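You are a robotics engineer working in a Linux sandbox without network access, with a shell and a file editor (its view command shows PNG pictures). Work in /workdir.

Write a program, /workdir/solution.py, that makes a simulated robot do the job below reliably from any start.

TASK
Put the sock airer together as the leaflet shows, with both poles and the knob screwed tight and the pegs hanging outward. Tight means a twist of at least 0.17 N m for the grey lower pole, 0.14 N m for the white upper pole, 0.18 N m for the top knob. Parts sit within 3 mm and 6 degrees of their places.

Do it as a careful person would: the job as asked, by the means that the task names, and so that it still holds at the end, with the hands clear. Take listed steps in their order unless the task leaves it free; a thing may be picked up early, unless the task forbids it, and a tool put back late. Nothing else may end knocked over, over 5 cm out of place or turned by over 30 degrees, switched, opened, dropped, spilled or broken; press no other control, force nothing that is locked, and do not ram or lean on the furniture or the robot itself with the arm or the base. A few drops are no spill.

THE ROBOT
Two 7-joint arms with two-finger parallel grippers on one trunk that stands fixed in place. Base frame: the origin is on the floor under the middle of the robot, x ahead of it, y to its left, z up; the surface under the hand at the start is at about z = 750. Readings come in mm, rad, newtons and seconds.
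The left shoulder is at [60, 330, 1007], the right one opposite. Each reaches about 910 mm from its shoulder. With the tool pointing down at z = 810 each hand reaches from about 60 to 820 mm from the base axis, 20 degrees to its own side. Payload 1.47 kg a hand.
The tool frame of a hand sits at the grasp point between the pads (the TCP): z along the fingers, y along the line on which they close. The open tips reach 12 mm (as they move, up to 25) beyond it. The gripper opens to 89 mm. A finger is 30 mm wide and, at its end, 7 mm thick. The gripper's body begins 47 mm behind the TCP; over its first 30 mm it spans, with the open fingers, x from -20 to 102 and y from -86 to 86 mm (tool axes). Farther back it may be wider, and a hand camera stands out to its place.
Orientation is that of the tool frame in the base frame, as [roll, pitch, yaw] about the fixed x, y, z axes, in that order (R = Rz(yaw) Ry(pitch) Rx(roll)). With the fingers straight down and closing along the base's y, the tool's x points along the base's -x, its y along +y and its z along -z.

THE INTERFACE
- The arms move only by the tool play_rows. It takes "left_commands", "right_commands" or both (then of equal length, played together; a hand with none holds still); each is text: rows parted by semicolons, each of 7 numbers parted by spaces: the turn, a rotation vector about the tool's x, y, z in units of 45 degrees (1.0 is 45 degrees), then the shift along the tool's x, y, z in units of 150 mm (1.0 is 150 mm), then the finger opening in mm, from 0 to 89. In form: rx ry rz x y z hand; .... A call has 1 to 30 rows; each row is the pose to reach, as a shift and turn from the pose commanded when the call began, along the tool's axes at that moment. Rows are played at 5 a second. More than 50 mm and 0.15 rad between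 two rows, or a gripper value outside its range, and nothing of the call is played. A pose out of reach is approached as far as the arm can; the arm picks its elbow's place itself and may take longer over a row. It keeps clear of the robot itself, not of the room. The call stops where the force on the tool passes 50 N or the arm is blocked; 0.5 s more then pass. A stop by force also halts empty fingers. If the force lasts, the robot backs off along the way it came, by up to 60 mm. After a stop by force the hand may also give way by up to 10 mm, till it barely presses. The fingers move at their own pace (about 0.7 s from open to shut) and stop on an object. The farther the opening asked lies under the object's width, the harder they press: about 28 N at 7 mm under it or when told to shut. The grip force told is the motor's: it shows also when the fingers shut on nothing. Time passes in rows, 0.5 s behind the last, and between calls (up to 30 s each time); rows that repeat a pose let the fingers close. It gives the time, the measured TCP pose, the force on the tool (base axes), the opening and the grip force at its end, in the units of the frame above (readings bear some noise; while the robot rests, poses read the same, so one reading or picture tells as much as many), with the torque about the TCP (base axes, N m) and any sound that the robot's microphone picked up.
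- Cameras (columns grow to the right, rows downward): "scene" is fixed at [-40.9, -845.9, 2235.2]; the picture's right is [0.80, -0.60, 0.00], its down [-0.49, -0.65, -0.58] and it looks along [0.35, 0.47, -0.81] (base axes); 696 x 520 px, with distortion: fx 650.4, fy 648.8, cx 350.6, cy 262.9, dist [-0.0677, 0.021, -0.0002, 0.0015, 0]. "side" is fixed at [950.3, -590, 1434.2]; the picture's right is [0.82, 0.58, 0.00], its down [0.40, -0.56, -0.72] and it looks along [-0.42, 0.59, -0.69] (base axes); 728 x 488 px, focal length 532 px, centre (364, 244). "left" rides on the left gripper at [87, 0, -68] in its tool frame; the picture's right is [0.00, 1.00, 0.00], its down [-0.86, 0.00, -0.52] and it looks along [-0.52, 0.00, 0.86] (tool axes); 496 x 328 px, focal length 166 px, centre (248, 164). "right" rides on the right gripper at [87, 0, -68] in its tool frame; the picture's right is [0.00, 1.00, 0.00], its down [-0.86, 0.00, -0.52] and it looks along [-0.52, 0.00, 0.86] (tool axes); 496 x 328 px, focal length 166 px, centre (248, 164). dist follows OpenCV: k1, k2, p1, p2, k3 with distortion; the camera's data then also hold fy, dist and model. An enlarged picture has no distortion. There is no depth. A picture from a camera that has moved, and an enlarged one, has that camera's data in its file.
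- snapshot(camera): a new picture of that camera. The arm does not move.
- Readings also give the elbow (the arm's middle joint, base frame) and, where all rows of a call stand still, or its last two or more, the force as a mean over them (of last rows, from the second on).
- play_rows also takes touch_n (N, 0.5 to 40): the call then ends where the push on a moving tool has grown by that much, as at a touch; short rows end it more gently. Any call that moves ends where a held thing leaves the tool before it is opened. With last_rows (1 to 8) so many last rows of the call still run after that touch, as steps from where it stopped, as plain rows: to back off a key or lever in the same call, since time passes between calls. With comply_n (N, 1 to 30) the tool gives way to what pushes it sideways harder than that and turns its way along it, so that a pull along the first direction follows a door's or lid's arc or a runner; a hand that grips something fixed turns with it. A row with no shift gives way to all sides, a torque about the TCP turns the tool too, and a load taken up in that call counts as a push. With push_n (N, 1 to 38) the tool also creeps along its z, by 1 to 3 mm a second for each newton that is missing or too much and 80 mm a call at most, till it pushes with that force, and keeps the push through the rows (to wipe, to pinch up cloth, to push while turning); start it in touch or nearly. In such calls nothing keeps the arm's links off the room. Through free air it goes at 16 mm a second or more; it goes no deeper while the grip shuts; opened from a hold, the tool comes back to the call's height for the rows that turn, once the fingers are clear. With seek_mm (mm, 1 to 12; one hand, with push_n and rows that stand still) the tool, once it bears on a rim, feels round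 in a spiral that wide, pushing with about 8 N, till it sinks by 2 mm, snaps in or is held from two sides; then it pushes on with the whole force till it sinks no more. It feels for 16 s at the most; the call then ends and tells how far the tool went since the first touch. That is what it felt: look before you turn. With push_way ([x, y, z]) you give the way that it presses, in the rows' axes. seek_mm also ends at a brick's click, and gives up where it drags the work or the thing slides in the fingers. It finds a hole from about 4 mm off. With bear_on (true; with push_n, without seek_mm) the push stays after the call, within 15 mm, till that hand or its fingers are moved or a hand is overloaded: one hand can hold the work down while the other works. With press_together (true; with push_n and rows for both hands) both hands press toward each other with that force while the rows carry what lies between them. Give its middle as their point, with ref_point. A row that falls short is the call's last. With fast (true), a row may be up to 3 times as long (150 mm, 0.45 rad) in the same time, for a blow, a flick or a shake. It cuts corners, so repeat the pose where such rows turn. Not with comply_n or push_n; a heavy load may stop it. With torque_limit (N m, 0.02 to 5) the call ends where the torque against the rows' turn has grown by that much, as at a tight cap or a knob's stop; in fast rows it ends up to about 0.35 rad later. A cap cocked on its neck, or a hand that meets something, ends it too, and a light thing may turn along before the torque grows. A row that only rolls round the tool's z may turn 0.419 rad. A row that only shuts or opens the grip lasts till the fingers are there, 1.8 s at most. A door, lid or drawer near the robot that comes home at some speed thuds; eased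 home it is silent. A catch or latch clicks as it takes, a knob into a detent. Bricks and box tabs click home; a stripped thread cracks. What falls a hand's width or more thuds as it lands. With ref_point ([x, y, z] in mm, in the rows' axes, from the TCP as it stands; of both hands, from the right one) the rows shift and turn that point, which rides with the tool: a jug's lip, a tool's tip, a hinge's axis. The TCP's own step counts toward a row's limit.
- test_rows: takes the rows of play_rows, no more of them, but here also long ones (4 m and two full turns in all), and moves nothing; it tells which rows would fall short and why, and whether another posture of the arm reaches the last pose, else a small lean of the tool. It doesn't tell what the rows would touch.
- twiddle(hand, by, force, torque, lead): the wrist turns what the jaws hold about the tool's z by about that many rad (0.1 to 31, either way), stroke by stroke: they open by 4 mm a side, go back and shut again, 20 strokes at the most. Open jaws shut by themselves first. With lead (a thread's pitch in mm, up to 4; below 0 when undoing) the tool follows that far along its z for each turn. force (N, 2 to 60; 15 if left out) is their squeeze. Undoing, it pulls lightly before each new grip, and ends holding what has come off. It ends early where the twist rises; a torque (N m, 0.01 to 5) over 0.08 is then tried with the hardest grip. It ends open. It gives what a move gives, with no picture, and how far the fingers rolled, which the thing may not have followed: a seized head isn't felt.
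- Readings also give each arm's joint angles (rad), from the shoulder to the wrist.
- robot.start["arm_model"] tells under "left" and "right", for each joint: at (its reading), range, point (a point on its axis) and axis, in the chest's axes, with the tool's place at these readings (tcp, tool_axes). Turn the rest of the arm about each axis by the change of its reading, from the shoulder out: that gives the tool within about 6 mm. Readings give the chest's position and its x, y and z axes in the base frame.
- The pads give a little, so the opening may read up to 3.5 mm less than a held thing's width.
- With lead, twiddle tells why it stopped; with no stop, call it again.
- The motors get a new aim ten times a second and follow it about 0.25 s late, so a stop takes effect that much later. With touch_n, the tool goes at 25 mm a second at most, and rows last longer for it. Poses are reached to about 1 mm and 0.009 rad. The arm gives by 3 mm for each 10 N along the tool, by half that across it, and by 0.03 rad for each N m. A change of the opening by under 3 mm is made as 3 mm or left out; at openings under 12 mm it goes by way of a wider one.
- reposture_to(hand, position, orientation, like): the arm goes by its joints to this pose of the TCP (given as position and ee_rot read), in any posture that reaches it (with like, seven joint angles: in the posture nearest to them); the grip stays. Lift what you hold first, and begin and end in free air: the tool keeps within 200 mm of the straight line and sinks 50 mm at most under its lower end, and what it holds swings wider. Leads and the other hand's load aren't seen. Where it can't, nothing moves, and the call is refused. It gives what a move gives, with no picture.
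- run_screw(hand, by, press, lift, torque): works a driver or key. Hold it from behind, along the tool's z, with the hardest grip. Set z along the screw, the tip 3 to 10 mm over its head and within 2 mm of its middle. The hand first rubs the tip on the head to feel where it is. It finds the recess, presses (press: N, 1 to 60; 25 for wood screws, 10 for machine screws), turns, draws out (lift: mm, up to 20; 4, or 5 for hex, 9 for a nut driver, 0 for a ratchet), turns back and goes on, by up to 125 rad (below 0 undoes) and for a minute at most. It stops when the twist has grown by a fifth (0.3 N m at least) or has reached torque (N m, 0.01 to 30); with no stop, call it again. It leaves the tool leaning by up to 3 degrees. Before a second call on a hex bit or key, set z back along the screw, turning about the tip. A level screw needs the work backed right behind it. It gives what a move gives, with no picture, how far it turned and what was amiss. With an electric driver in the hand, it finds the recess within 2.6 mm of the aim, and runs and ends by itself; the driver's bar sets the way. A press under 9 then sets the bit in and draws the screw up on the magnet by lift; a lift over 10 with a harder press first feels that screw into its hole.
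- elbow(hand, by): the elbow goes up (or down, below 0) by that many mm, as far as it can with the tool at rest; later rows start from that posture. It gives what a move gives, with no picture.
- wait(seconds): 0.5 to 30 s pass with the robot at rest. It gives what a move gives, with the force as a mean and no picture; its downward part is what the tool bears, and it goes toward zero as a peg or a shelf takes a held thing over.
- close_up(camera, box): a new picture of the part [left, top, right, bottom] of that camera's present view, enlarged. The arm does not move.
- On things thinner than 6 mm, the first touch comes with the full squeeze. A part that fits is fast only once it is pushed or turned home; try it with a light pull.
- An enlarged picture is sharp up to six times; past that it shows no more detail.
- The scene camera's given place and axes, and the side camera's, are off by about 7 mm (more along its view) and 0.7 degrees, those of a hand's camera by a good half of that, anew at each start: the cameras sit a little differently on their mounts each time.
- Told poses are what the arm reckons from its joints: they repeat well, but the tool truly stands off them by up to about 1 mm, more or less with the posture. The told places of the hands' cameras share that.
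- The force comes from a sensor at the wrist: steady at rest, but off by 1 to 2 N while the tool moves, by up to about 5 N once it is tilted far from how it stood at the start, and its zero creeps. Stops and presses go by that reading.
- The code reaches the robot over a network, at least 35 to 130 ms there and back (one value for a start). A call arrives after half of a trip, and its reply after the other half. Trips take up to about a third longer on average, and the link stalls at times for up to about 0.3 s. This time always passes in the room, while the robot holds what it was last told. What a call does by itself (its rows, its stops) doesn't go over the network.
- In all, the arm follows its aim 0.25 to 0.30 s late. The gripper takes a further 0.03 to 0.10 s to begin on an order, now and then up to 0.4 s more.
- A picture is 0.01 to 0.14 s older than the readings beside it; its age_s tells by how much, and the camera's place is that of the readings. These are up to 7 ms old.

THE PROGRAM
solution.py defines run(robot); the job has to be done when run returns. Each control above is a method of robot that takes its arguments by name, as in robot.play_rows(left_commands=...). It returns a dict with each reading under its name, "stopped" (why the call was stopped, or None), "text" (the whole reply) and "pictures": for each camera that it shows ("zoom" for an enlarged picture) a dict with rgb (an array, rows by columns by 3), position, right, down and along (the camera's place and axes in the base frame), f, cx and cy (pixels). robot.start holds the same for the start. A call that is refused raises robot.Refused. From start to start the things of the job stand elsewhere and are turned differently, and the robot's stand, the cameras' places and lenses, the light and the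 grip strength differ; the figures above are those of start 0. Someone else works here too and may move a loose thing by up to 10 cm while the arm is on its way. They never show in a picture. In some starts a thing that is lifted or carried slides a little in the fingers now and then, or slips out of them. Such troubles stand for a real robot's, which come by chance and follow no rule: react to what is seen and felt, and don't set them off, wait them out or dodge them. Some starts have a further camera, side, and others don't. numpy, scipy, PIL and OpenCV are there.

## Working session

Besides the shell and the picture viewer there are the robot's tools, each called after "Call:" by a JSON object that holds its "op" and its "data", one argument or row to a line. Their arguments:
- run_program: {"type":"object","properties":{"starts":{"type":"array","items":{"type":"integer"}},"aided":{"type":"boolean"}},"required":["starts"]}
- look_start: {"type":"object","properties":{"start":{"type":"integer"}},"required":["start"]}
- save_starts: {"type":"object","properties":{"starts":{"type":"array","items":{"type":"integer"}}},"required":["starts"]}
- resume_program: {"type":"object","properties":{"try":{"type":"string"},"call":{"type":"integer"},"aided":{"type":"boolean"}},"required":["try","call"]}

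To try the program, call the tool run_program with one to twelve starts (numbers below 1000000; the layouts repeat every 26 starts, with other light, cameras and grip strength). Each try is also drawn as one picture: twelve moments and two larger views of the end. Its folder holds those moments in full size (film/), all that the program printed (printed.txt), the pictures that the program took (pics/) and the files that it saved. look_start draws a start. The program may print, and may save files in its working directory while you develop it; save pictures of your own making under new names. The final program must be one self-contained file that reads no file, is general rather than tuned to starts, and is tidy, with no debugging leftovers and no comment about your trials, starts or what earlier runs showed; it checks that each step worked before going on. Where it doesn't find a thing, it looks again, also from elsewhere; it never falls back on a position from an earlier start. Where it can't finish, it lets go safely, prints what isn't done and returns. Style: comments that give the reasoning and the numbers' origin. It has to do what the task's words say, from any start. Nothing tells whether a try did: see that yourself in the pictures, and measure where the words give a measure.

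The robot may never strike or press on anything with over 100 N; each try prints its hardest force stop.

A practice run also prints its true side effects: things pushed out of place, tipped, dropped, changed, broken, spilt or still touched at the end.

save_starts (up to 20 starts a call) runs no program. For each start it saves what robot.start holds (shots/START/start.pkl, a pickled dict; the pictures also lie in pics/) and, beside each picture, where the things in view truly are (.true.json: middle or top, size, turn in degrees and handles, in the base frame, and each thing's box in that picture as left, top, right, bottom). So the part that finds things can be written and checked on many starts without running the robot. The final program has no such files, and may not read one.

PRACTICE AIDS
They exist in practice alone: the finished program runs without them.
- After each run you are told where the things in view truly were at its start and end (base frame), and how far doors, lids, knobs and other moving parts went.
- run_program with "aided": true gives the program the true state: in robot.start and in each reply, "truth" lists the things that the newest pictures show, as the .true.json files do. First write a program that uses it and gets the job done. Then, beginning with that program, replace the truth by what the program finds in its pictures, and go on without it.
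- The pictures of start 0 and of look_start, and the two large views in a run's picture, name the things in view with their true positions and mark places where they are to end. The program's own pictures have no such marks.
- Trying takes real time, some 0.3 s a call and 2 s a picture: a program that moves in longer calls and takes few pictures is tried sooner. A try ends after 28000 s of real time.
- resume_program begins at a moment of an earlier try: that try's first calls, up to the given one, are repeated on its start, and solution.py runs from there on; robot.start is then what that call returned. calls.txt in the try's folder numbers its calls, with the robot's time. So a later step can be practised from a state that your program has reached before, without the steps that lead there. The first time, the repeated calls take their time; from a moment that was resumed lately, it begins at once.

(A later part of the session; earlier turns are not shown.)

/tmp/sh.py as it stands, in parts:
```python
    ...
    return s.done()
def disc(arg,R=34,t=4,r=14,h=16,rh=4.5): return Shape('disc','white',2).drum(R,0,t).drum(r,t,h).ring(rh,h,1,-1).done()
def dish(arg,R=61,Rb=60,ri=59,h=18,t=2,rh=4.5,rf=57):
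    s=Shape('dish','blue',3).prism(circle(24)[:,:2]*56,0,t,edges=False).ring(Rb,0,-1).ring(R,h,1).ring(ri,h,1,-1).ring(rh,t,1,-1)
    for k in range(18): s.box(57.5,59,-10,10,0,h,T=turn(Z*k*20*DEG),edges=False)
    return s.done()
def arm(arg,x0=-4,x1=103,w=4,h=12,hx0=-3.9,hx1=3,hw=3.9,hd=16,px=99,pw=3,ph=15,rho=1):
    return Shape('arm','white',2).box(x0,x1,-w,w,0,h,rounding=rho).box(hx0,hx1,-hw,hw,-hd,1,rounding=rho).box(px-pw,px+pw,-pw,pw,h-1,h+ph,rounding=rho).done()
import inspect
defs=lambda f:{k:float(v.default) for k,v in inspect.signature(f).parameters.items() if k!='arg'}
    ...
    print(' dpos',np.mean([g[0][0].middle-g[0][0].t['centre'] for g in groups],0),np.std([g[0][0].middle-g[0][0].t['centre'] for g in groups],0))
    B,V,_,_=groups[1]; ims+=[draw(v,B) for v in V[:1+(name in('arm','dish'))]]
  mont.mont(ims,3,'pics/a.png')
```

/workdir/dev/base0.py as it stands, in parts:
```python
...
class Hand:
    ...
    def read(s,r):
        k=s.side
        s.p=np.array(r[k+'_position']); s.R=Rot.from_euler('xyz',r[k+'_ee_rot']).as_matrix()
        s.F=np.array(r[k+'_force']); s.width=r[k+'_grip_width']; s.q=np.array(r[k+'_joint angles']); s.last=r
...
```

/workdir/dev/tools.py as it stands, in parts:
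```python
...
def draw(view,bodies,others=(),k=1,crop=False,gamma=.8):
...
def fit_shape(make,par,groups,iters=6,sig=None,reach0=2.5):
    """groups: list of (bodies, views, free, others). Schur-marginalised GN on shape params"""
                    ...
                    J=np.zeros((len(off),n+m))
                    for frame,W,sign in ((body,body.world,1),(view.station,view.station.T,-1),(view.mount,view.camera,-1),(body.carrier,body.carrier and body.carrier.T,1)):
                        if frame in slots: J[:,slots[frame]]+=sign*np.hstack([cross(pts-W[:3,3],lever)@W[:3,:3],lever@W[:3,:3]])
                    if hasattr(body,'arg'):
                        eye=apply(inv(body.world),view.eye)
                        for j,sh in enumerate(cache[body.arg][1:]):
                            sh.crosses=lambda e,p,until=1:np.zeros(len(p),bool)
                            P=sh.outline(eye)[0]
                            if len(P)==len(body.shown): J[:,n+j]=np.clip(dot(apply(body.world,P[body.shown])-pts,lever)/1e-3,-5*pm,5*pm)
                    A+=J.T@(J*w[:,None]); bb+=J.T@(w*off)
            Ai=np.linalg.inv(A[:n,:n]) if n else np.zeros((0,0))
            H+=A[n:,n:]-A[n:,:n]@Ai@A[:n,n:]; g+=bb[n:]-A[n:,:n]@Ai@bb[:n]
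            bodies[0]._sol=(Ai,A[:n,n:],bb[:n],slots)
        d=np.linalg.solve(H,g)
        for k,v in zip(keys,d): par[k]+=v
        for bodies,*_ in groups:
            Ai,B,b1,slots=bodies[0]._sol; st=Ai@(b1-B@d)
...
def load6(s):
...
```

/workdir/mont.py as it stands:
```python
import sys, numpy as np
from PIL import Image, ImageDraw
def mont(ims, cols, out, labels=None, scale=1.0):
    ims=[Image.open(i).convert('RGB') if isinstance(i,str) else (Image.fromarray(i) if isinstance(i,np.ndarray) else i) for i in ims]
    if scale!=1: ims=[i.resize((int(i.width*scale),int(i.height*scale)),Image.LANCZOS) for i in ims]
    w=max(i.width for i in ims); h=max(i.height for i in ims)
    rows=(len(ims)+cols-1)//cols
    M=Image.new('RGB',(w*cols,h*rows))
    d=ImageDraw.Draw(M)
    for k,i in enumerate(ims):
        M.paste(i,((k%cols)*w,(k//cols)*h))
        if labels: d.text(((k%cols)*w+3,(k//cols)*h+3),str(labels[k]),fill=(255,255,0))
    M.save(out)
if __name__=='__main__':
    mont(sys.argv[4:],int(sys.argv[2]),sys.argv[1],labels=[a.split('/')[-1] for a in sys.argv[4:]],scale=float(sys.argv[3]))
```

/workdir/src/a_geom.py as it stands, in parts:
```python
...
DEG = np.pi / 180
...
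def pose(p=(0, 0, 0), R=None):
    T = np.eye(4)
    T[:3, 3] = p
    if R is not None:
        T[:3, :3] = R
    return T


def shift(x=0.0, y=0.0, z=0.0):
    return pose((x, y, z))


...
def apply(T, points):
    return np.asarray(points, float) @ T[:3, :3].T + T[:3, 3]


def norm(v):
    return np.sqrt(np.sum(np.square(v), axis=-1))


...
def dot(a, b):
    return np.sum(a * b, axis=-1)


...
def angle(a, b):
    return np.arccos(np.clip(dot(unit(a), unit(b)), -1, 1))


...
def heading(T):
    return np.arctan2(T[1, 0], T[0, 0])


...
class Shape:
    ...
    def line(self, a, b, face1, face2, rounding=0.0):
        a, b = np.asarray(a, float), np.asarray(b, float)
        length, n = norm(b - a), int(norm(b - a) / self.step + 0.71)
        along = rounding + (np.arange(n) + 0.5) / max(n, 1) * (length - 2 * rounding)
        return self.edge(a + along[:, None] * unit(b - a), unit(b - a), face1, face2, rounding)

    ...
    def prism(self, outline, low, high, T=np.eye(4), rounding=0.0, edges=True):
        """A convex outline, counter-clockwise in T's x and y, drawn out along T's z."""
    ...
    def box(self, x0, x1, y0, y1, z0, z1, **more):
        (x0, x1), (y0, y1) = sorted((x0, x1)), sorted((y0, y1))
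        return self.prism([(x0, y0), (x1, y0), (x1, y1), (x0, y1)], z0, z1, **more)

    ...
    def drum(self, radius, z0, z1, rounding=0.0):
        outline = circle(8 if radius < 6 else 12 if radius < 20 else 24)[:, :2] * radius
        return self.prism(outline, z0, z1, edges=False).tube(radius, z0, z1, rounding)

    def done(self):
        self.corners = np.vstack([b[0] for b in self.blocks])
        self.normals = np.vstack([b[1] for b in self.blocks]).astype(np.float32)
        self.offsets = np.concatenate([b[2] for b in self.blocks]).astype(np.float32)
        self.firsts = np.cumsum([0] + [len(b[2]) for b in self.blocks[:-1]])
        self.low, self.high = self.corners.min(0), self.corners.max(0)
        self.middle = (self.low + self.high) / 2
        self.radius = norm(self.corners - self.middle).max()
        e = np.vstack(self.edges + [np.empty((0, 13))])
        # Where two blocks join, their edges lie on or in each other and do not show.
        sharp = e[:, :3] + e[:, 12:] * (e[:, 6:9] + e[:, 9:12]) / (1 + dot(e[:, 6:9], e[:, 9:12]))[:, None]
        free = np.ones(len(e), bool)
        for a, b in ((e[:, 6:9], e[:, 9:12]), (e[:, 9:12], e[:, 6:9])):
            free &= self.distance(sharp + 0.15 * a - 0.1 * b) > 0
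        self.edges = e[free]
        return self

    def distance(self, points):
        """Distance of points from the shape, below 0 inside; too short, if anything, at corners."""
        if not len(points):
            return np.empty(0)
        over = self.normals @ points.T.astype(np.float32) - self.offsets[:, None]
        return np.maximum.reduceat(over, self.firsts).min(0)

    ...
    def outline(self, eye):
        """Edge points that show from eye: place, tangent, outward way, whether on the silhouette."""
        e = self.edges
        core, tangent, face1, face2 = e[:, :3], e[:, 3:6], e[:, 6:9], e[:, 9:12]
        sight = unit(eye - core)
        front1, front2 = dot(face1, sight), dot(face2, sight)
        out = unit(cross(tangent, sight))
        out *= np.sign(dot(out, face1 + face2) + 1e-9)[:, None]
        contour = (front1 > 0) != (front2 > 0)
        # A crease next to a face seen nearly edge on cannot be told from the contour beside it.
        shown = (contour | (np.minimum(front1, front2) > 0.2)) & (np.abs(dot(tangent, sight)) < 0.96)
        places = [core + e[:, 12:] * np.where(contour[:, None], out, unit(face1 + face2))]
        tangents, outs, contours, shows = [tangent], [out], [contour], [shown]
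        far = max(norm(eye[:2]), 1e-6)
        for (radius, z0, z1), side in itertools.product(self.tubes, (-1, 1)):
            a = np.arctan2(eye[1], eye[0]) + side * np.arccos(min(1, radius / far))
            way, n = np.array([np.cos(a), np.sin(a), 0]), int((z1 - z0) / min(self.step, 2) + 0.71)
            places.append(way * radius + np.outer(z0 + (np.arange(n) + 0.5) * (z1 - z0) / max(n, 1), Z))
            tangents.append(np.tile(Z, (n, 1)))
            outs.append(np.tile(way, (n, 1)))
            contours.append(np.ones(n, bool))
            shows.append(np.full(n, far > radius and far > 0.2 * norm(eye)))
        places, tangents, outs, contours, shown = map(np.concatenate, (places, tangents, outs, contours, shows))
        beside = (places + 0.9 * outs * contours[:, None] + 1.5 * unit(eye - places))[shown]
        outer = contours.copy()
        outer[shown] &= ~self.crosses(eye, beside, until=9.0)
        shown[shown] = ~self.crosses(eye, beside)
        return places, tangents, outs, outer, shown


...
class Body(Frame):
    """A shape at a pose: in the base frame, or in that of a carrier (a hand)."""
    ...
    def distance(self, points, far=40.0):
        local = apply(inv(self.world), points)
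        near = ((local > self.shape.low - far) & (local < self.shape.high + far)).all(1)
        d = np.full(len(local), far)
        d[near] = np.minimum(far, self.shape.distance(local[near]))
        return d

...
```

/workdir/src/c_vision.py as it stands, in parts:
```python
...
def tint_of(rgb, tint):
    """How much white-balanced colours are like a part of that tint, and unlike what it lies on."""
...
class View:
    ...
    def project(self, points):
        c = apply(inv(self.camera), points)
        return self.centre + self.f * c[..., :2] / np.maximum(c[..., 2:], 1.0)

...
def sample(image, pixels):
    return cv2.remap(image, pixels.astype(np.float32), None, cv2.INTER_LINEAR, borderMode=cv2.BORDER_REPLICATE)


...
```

View /workdir/pics/a.png

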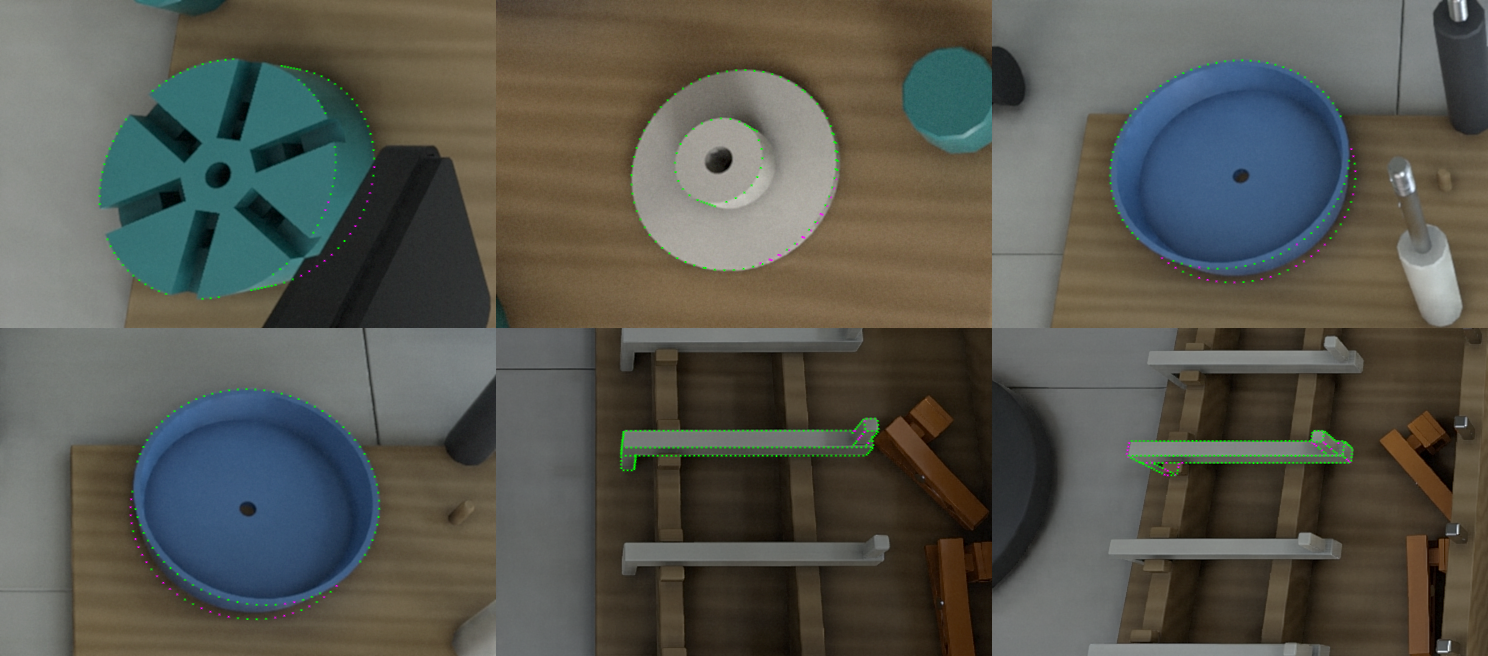

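```bash
cd /workdir; python3 - <<'EOF'
s=open('src/a_geom.py').read()
a=s.index("    def done(self):"); b=s.index("    def distance(self, points):")
s=s[:a]+'''    def join(self):
        """Drops those of the edges so far that lie on or in another block, as they do not show."""
        e = self.done().table
        sharp = e[:, :3] + e[:, 12:] * (e[:, 6:9] + e[:, 9:12]) / (1 + dot(e[:, 6:9], e[:, 9:12]))[:, None]
        for a, b in ((e[:, 6:9], e[:, 9:12]), (e[:, 9:12], e[:, 6:9])):
            sharp[self.distance(sharp + 0.15 * a - 0.1 * b) <= 0] = np.nan
        self.edges = [e[~np.isnan(sharp[:, 0])]]
        return self.done()

    def done(self):
        self.corners = np.vstack([b[0] for b in self.blocks])
        self.normals = np.vstack([b[1] for b in self.blocks]).astype(np.float32)
        self.offsets = np.concatenate([b[2] for b in self.blocks]).astype(np.float32)
        self.firsts = np.cumsum([0] + [len(b[2]) for b in self.blocks[:-1]])
        self.low, self.high = self.corners.min(0), self.corners.max(0)
        self.middle = (self.low + self.high) / 2
        self.radius = norm(self.corners - self.middle).max()
        self.table = np.vstack(self.edges + [np.empty((0, 13))])
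        return self

'''+s[b:]
s=s.replace("        e = self.edges\n","        e = self.table\n")
open('src/a_geom.py','w').write(s)
s=open('/tmp/sh.py').read()
s=s.replace("Rb=60,ri=59","Rb=56,ri=58.5").replace("drum(r,t,h).ring","drum(r,t,h).join().ring").replace("h+ph,rounding=rho).done()","h+ph,rounding=rho).join()")
s=s.replace("x0=-4,x1=103,w=4,h=12,hx0=-3.9,hx1=3,hw=3.9,hd=16,px=99","x0=-3,x1=104,w=4,h=10,hx1=3,hd=18,px=98").replace("box(hx0,hx1,-hw,hw,-hd,1,","box(x0,hx1,-w,w,-hd,0,").replace("h-1,h+ph","h,h+ph")
s=s.replace("    B,V,_,_=groups[1]; ims+=[draw(v,B) for v in V[:1+(name in('arm','dish'))]]","    B,V,_,_=groups[1]; ims+=[draw(v,B) for v in V[:1] if name!='arm']").replace("mont.mont(ims,3,'pics/a.png')","pickle.dump(ims,open('/tmp/ims.pkl','wb'))")
open('/tmp/sh.py','w').write(s)
EOF
python3 /tmp/sh.py
cat > /tmp/peg.py <<'EOF'
__name__='x'; exec(open('/tmp/sh.py').read())
SIDE=pose(R=np.column_stack([Y,Z,X]))
def peg(arg,o=6.5,i=3.6,h=15,nw=3.5,n0=5,n1=12,x0=12,x1=22,top=17,yt=8.5,yti=6.2,zk=-15,yk=4.8,zb=-41,yb=3.8,ze=-43,ye=2.3,yki=1.,rho=.7,rc=.4):
    s=Shape('peg','orange',1.5).box(-o,o,-o,o,0,h,rounding=rho).box(o,x0+1,-nw,nw,n0,n1,rounding=rho)
    s.prism([(ye,ze),(yb,zb),(yk,zk),(-yk,zk),(-yb,zb),(-ye,ze)],x0,x1,SIDE,rc)
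    for k in (1,-1): s.prism([(k*yki,zk),(k*yk,zk),(k*yt,top),(k*yti,top)][::k],x0,x1,SIDE,rc)
    s.join()
    for z,up in ((0,-Z),(h,Z)):
        for u,v in ((X,Y),(Y,X),(-X,Y),(-Y,X)): s.line(u*i-v*3+z*Z,u*i+v*3+z*Z,up,-u)
    return s.done()
sh=peg(0); groups=[]; rng=np.random.default_rng(0)
def body_pts(sh,n,rng):
    p=rng.uniform(sh.low,sh.high,(n*30,3)); return p[sh.distance(p)<0][:n]
pts=body_pts(sh,120,rng); Rs=Rotation.random(4000,random_state=1).as_matrix()
for s in (0,1,4,10,11):
    P=load6(s)
    for key,t in P['truth'].items():
        if 'peg' not in t['name']: continue
        views=[d['mk']() for d in P['data'] if d['tag'][:2]==('part',key)]
        if len(views)<3: continue
        W=np.einsum('rij,nj->rni',Rs,pts-sh.middle)+t['centre']; sc=0
        for v in views: sc=sc+sample(tint_of(v.smooth,'orange').astype('float32'),v.project(W)).mean(1)
        best=None
        for k in np.argsort(-sc)[:4]:
            b=Body(sh,pose(t['centre'],Rs[k])@pose(-sh.middle)); b.arg=0; b.t=t
            fit([b],views,{b:(1,5)},reaches=(4,3,2,2,1.5,1,1))
            if best is None or b.quality>best.quality: best=b
        print(s,t['centre'],t['tilt'],t['yaw'],'q %.2f tilt %.0f yaw %.0f'%(best.quality,angle(best.T[:3,2],Z)/DEG,heading(best.T)/DEG)) if s==1 else 0
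        if best.quality>.6 and abs(angle(best.T[:3,2],Z)/DEG-t['tilt'])<3: groups.append(([best],views,{best:(1,5),**{v.station:(1e-4,.3) for v in views}},[]))
print(len(groups)); par=fit_shape(peg,defs(peg),groups,iters=8)
print(' dpos',np.mean([g[0][0].middle-g[0][0].t['centre'] for g in groups],0),np.std([g[0][0].middle-g[0][0].t['centre'] for g in groups],0))
ims=pickle.load(open('/tmp/ims.pkl','rb'))
mont.mont(ims+[draw(g[1][2],g[0],k=2,crop=True)[:328,:496] for g in groups[2:5]],3,'pics/a.png')
EOF
time python3 /tmp/peg.py
```

```text
hub 5
med res 0.035 R=40.01(0.03), h=27.88(0.13), w=4.28(0.02), ri=12.14(0.05), rh=4.38(0.06), d=12.00(1.50), p0=18.00(1.50), p1=26.00(1.50)
 dpos [-0.15  0.17 -0.26] [0.28 0.21 0.39]
disc 4
med res 0.045 R=34.03(0.04), t=3.07(0.29), r=14.02(0.05), h=15.09(0.29), rh=4.40(0.07)
 dpos [-0.14 -0.16 -0.22] [0.38 0.28 0.59]
dish 5
med res 0.045 R=61.06(0.05), Rb=56.54(0.46), ri=57.86(0.05), h=17.26(0.82), t=3.28(0.82), rh=4.33(0.07), rf=57.00(1.50)
 dpos [-0.1   0.13 -0.01] [0.36 0.33 0.68]
arm 10
med res 0.112 x0=-2.80(0.59), x1=103.75(0.59), w=3.92(0.03), h=9.34(0.12), hx1=2.99(0.59), hd=18.06(0.27), px=97.96(0.59), pw=2.79(0.04), ph=14.95(0.15), rho=0.19(0.15)
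 dpos [-0.18  0.21  0.95] [0.3  0.48 0.33]
1 [481.0, -379.0, 761.0] 74 146.0 q 0.87 tilt 75 yaw 146
1 [552.0, -399.0, 756.0] 86 106.0 q 0.80 tilt 85 yaw 106
1 [407.0, -250.0, 762.0] 99 -98.0 q 0.49 tilt 99 yaw -98
1 [608.0, -385.0, 761.0] 93 59.0 q 0.52 tilt 98 yaw 59
1 [740.0, -262.0, 762.0] 74 -46.0 q 0.84 tilt 74 yaw -47
1 [774.0, -181.0, 758.0] 66 179.0 q 0.78 tilt 67 yaw 179
18
med res 0.438 o=6.30(0.09), i=4.08(0.20), h=15.35(0.15), nw=5.01(0.27), n0=5.57(0.29), n1=12.44(0.28), x0=11.84(0.10), x1=23.76(0.11), top=19.17(0.15), yt=8.32(0.11), yti=6.62(0.13), zk=-14.85(1.07), yk=4.85(0.11), zb=-38.46(0.57), yb=3.39(0.12), ze=-38.83(0.27), ye=5.05(0.61), yki=-0.41(0.24), rho=-1.24(0.34), rc=1.40(0.22)
 dpos [  8.88  -1.68 -21.03] [48.83 27.17 89.14]
real	0m11.240s
user	0m10.913s
sys	0m0.320s
```

View /workdir/pics/a.png

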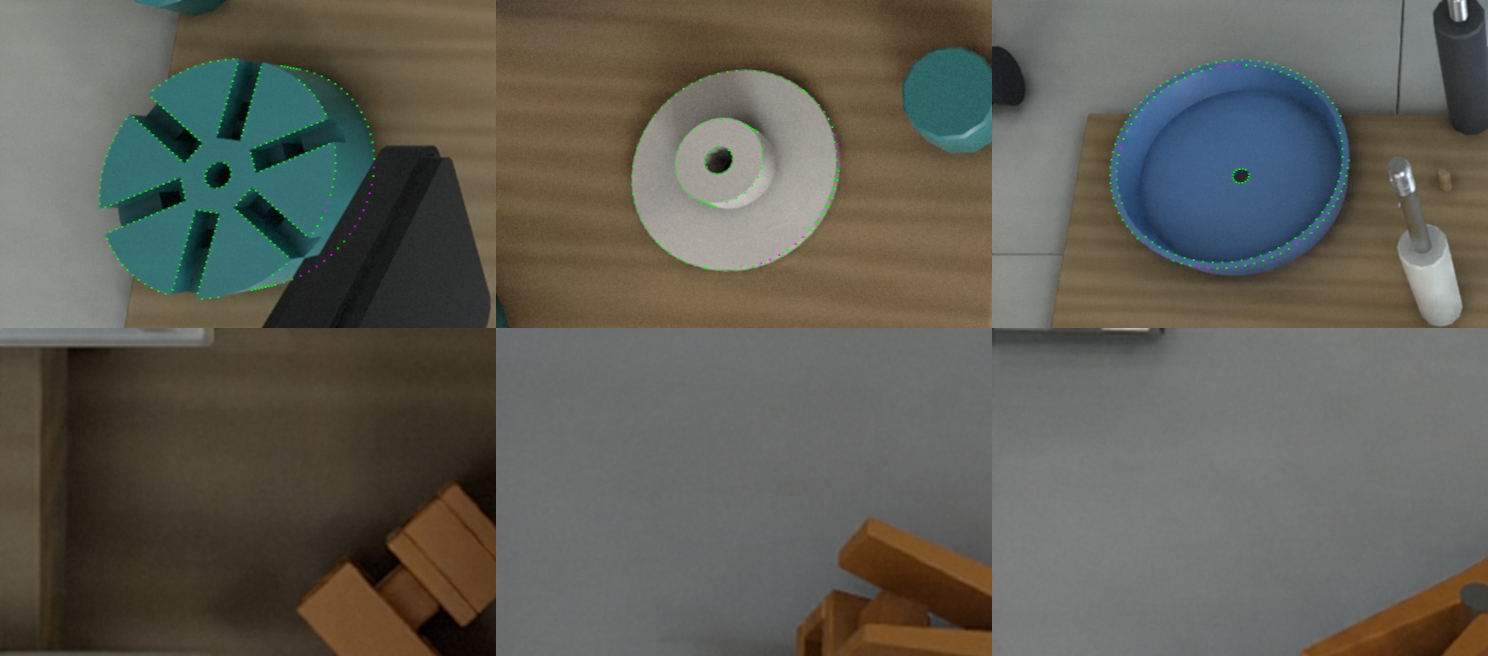

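```bash
cd /workdir; python3 - <<'EOF'
s=open('/tmp/peg.py').read()
s=s.replace("def peg(arg,o=6.5,i=3.6,h=15,nw=3.5,n0=5,n1=12,x0=12,x1=22,top=17,yt=8.5,yti=6.2,zk=-15,yk=4.8,zb=-41,yb=3.8,ze=-43,ye=2.3,yki=1.,rho=.7,rc=.4):\n",
"def peg(arg,o=6.5,i=3.4,h=15,nw=3.5,n0=5,n1=12,x0=12,x1=22,top=17,yt=8.5,yti=6.2,yk=4.8,yb=3.8,ze=-43):\n    rho=.6; rc=.4; zk=-15; zb=ze+2; ye=yb-1.5; yki=1.5\n")
s=s.replace("iters=8)","iters=10,reach0=1.5)").replace("if s==1 else 0","if s==99 else 0").replace("ims+[draw","[draw").replace("groups[2:5]","groups[2:8]").replace("k=2,crop=True)[:328,:496]","k=1.5,crop=True)[:400,:496]")
open('/tmp/peg.py','w').write(s)
s=open('dev/tools.py').read()
s=s.replace("                            if len(P)==len(body.shown): J","                            if len(P)==len(body.shown) and np.median(norm(apply(body.world,P[body.shown])-pts))<.01: J")
open('dev/tools.py','w').write(s)
EOF
python3 /tmp/peg.py
```

```text
18
med res 0.498 o=6.01(0.06), i=3.81(0.22), h=15.21(0.22), nw=3.46(0.26), n0=4.39(0.51), n1=11.49(0.33), x0=10.59(0.13), x1=18.70(0.16), top=16.98(0.27), yt=6.96(0.13), yti=5.11(0.14), yk=4.32(0.13), yb=3.68(0.21), ze=-32.69(0.29)
 dpos [ 4.63  0.58 -0.07] [20.75  5.02 23.44]
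```

```bash
cd /workdir; sed -i 's/        if len(views)<3: continue/        if len(views)<3: continue\n        for v in views: v.station=Frame(v.station.T)/' /tmp/peg.py; python3 /tmp/peg.py
```

```text
18
med res 0.080 o=6.51(0.01), i=3.59(0.07), h=15.87(0.03), nw=3.83(0.09), n0=5.51(0.13), n1=11.86(0.07), x0=11.99(0.03), x1=21.90(0.03), top=17.84(0.04), yt=8.42(0.03), yti=5.85(0.04), yk=4.94(0.03), yb=4.22(0.03), ze=-41.31(0.05)
 dpos [-0.11  0.11  0.72] [0.62 0.37 0.52]
```

View /workdir/pics/a.png

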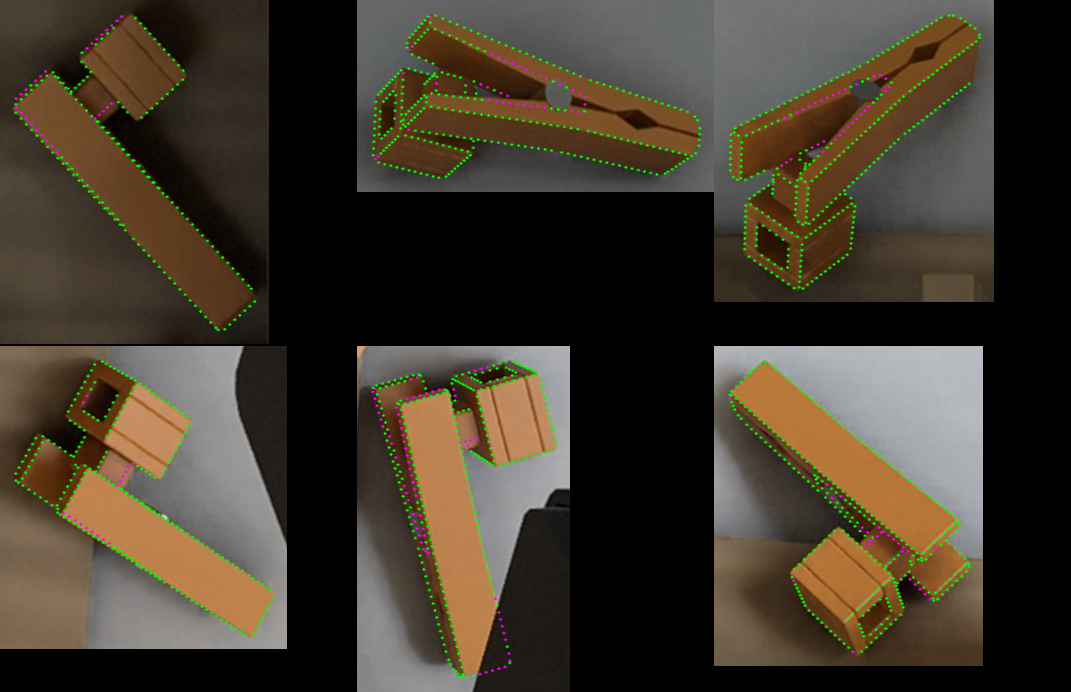

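```bash
cd /workdir
cat > /tmp/rk.py <<'EOF'
__name__='x'; exec(open('/tmp/sh.py').read())
def rack(arg,bx=160,y0=-185,y1=56,ry=-117,rw=6,rx=145,rh=54,ph=15,l1=33,l2=-23,lw=5,lx=145,lh=28):
    s=Shape('rack','dark',6).box(-bx,bx,y0,y1,0,8).box(-rx,rx,ry-rw,ry+rw,8,rh).box(-lx,lx,l1-lw,l1+lw,8,lh).box(-lx,lx,l2-lw,l2+lw,8,lh)
    s.step=3
    for k in range(6): s.box(-128+50*k,-122+50*k,ry-3,ry+3,rh,rh+ph)
    return s.join()
groups=[]; ims=[]
for s in (0,4,10,11):
    P=load6(s); c=np.mean([t['centre'] for t in P['truth'].values() if 'arm' in t['name']],0)
    b=Body(rack(0),shift(c[0],c[1],750)); b.arg=0
    views=[d['mk']() for d in P['data'] if d['tag'][0] in('arms','arms2') or (d['side']=='right' and d['tag'][0] in('over2','part'))]
    groups.append(([b],views,{b:(1e-4,.3)},[]))
par=fit_shape(rack,defs(rack),groups,iters=9,reach0=10,sig={k:8 for k in defs(rack)})
ims=[draw(v,groups[1][0]) for v in groups[1][1] if v.f<400][1:6:2]
P=load6(4)
for d in P['data']:
    if d['tag']==('leaflet',1) and d['side']=='left': ims.append(d['pic']['rgb'])
    if d['tag'] in(('over2',0),('over',2)) and d['side']=='left': ims.append(d['pic']['rgb'])
mont.mont(ims,3,'pics/a.png')
EOF
python3 /tmp/rk.py
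```

```text
med res 0.264 bx=159.74(0.04), y0=-183.81(0.15), y1=54.69(0.17), ry=-119.08(0.15), rw=5.77(0.02), rx=144.39(0.07), rh=54.47(0.08), ph=14.31(0.09), l1=33.62(0.16), l2=-24.18(0.15), lw=4.80(0.02), lx=144.52(0.10), lh=28.44(0.08)
```

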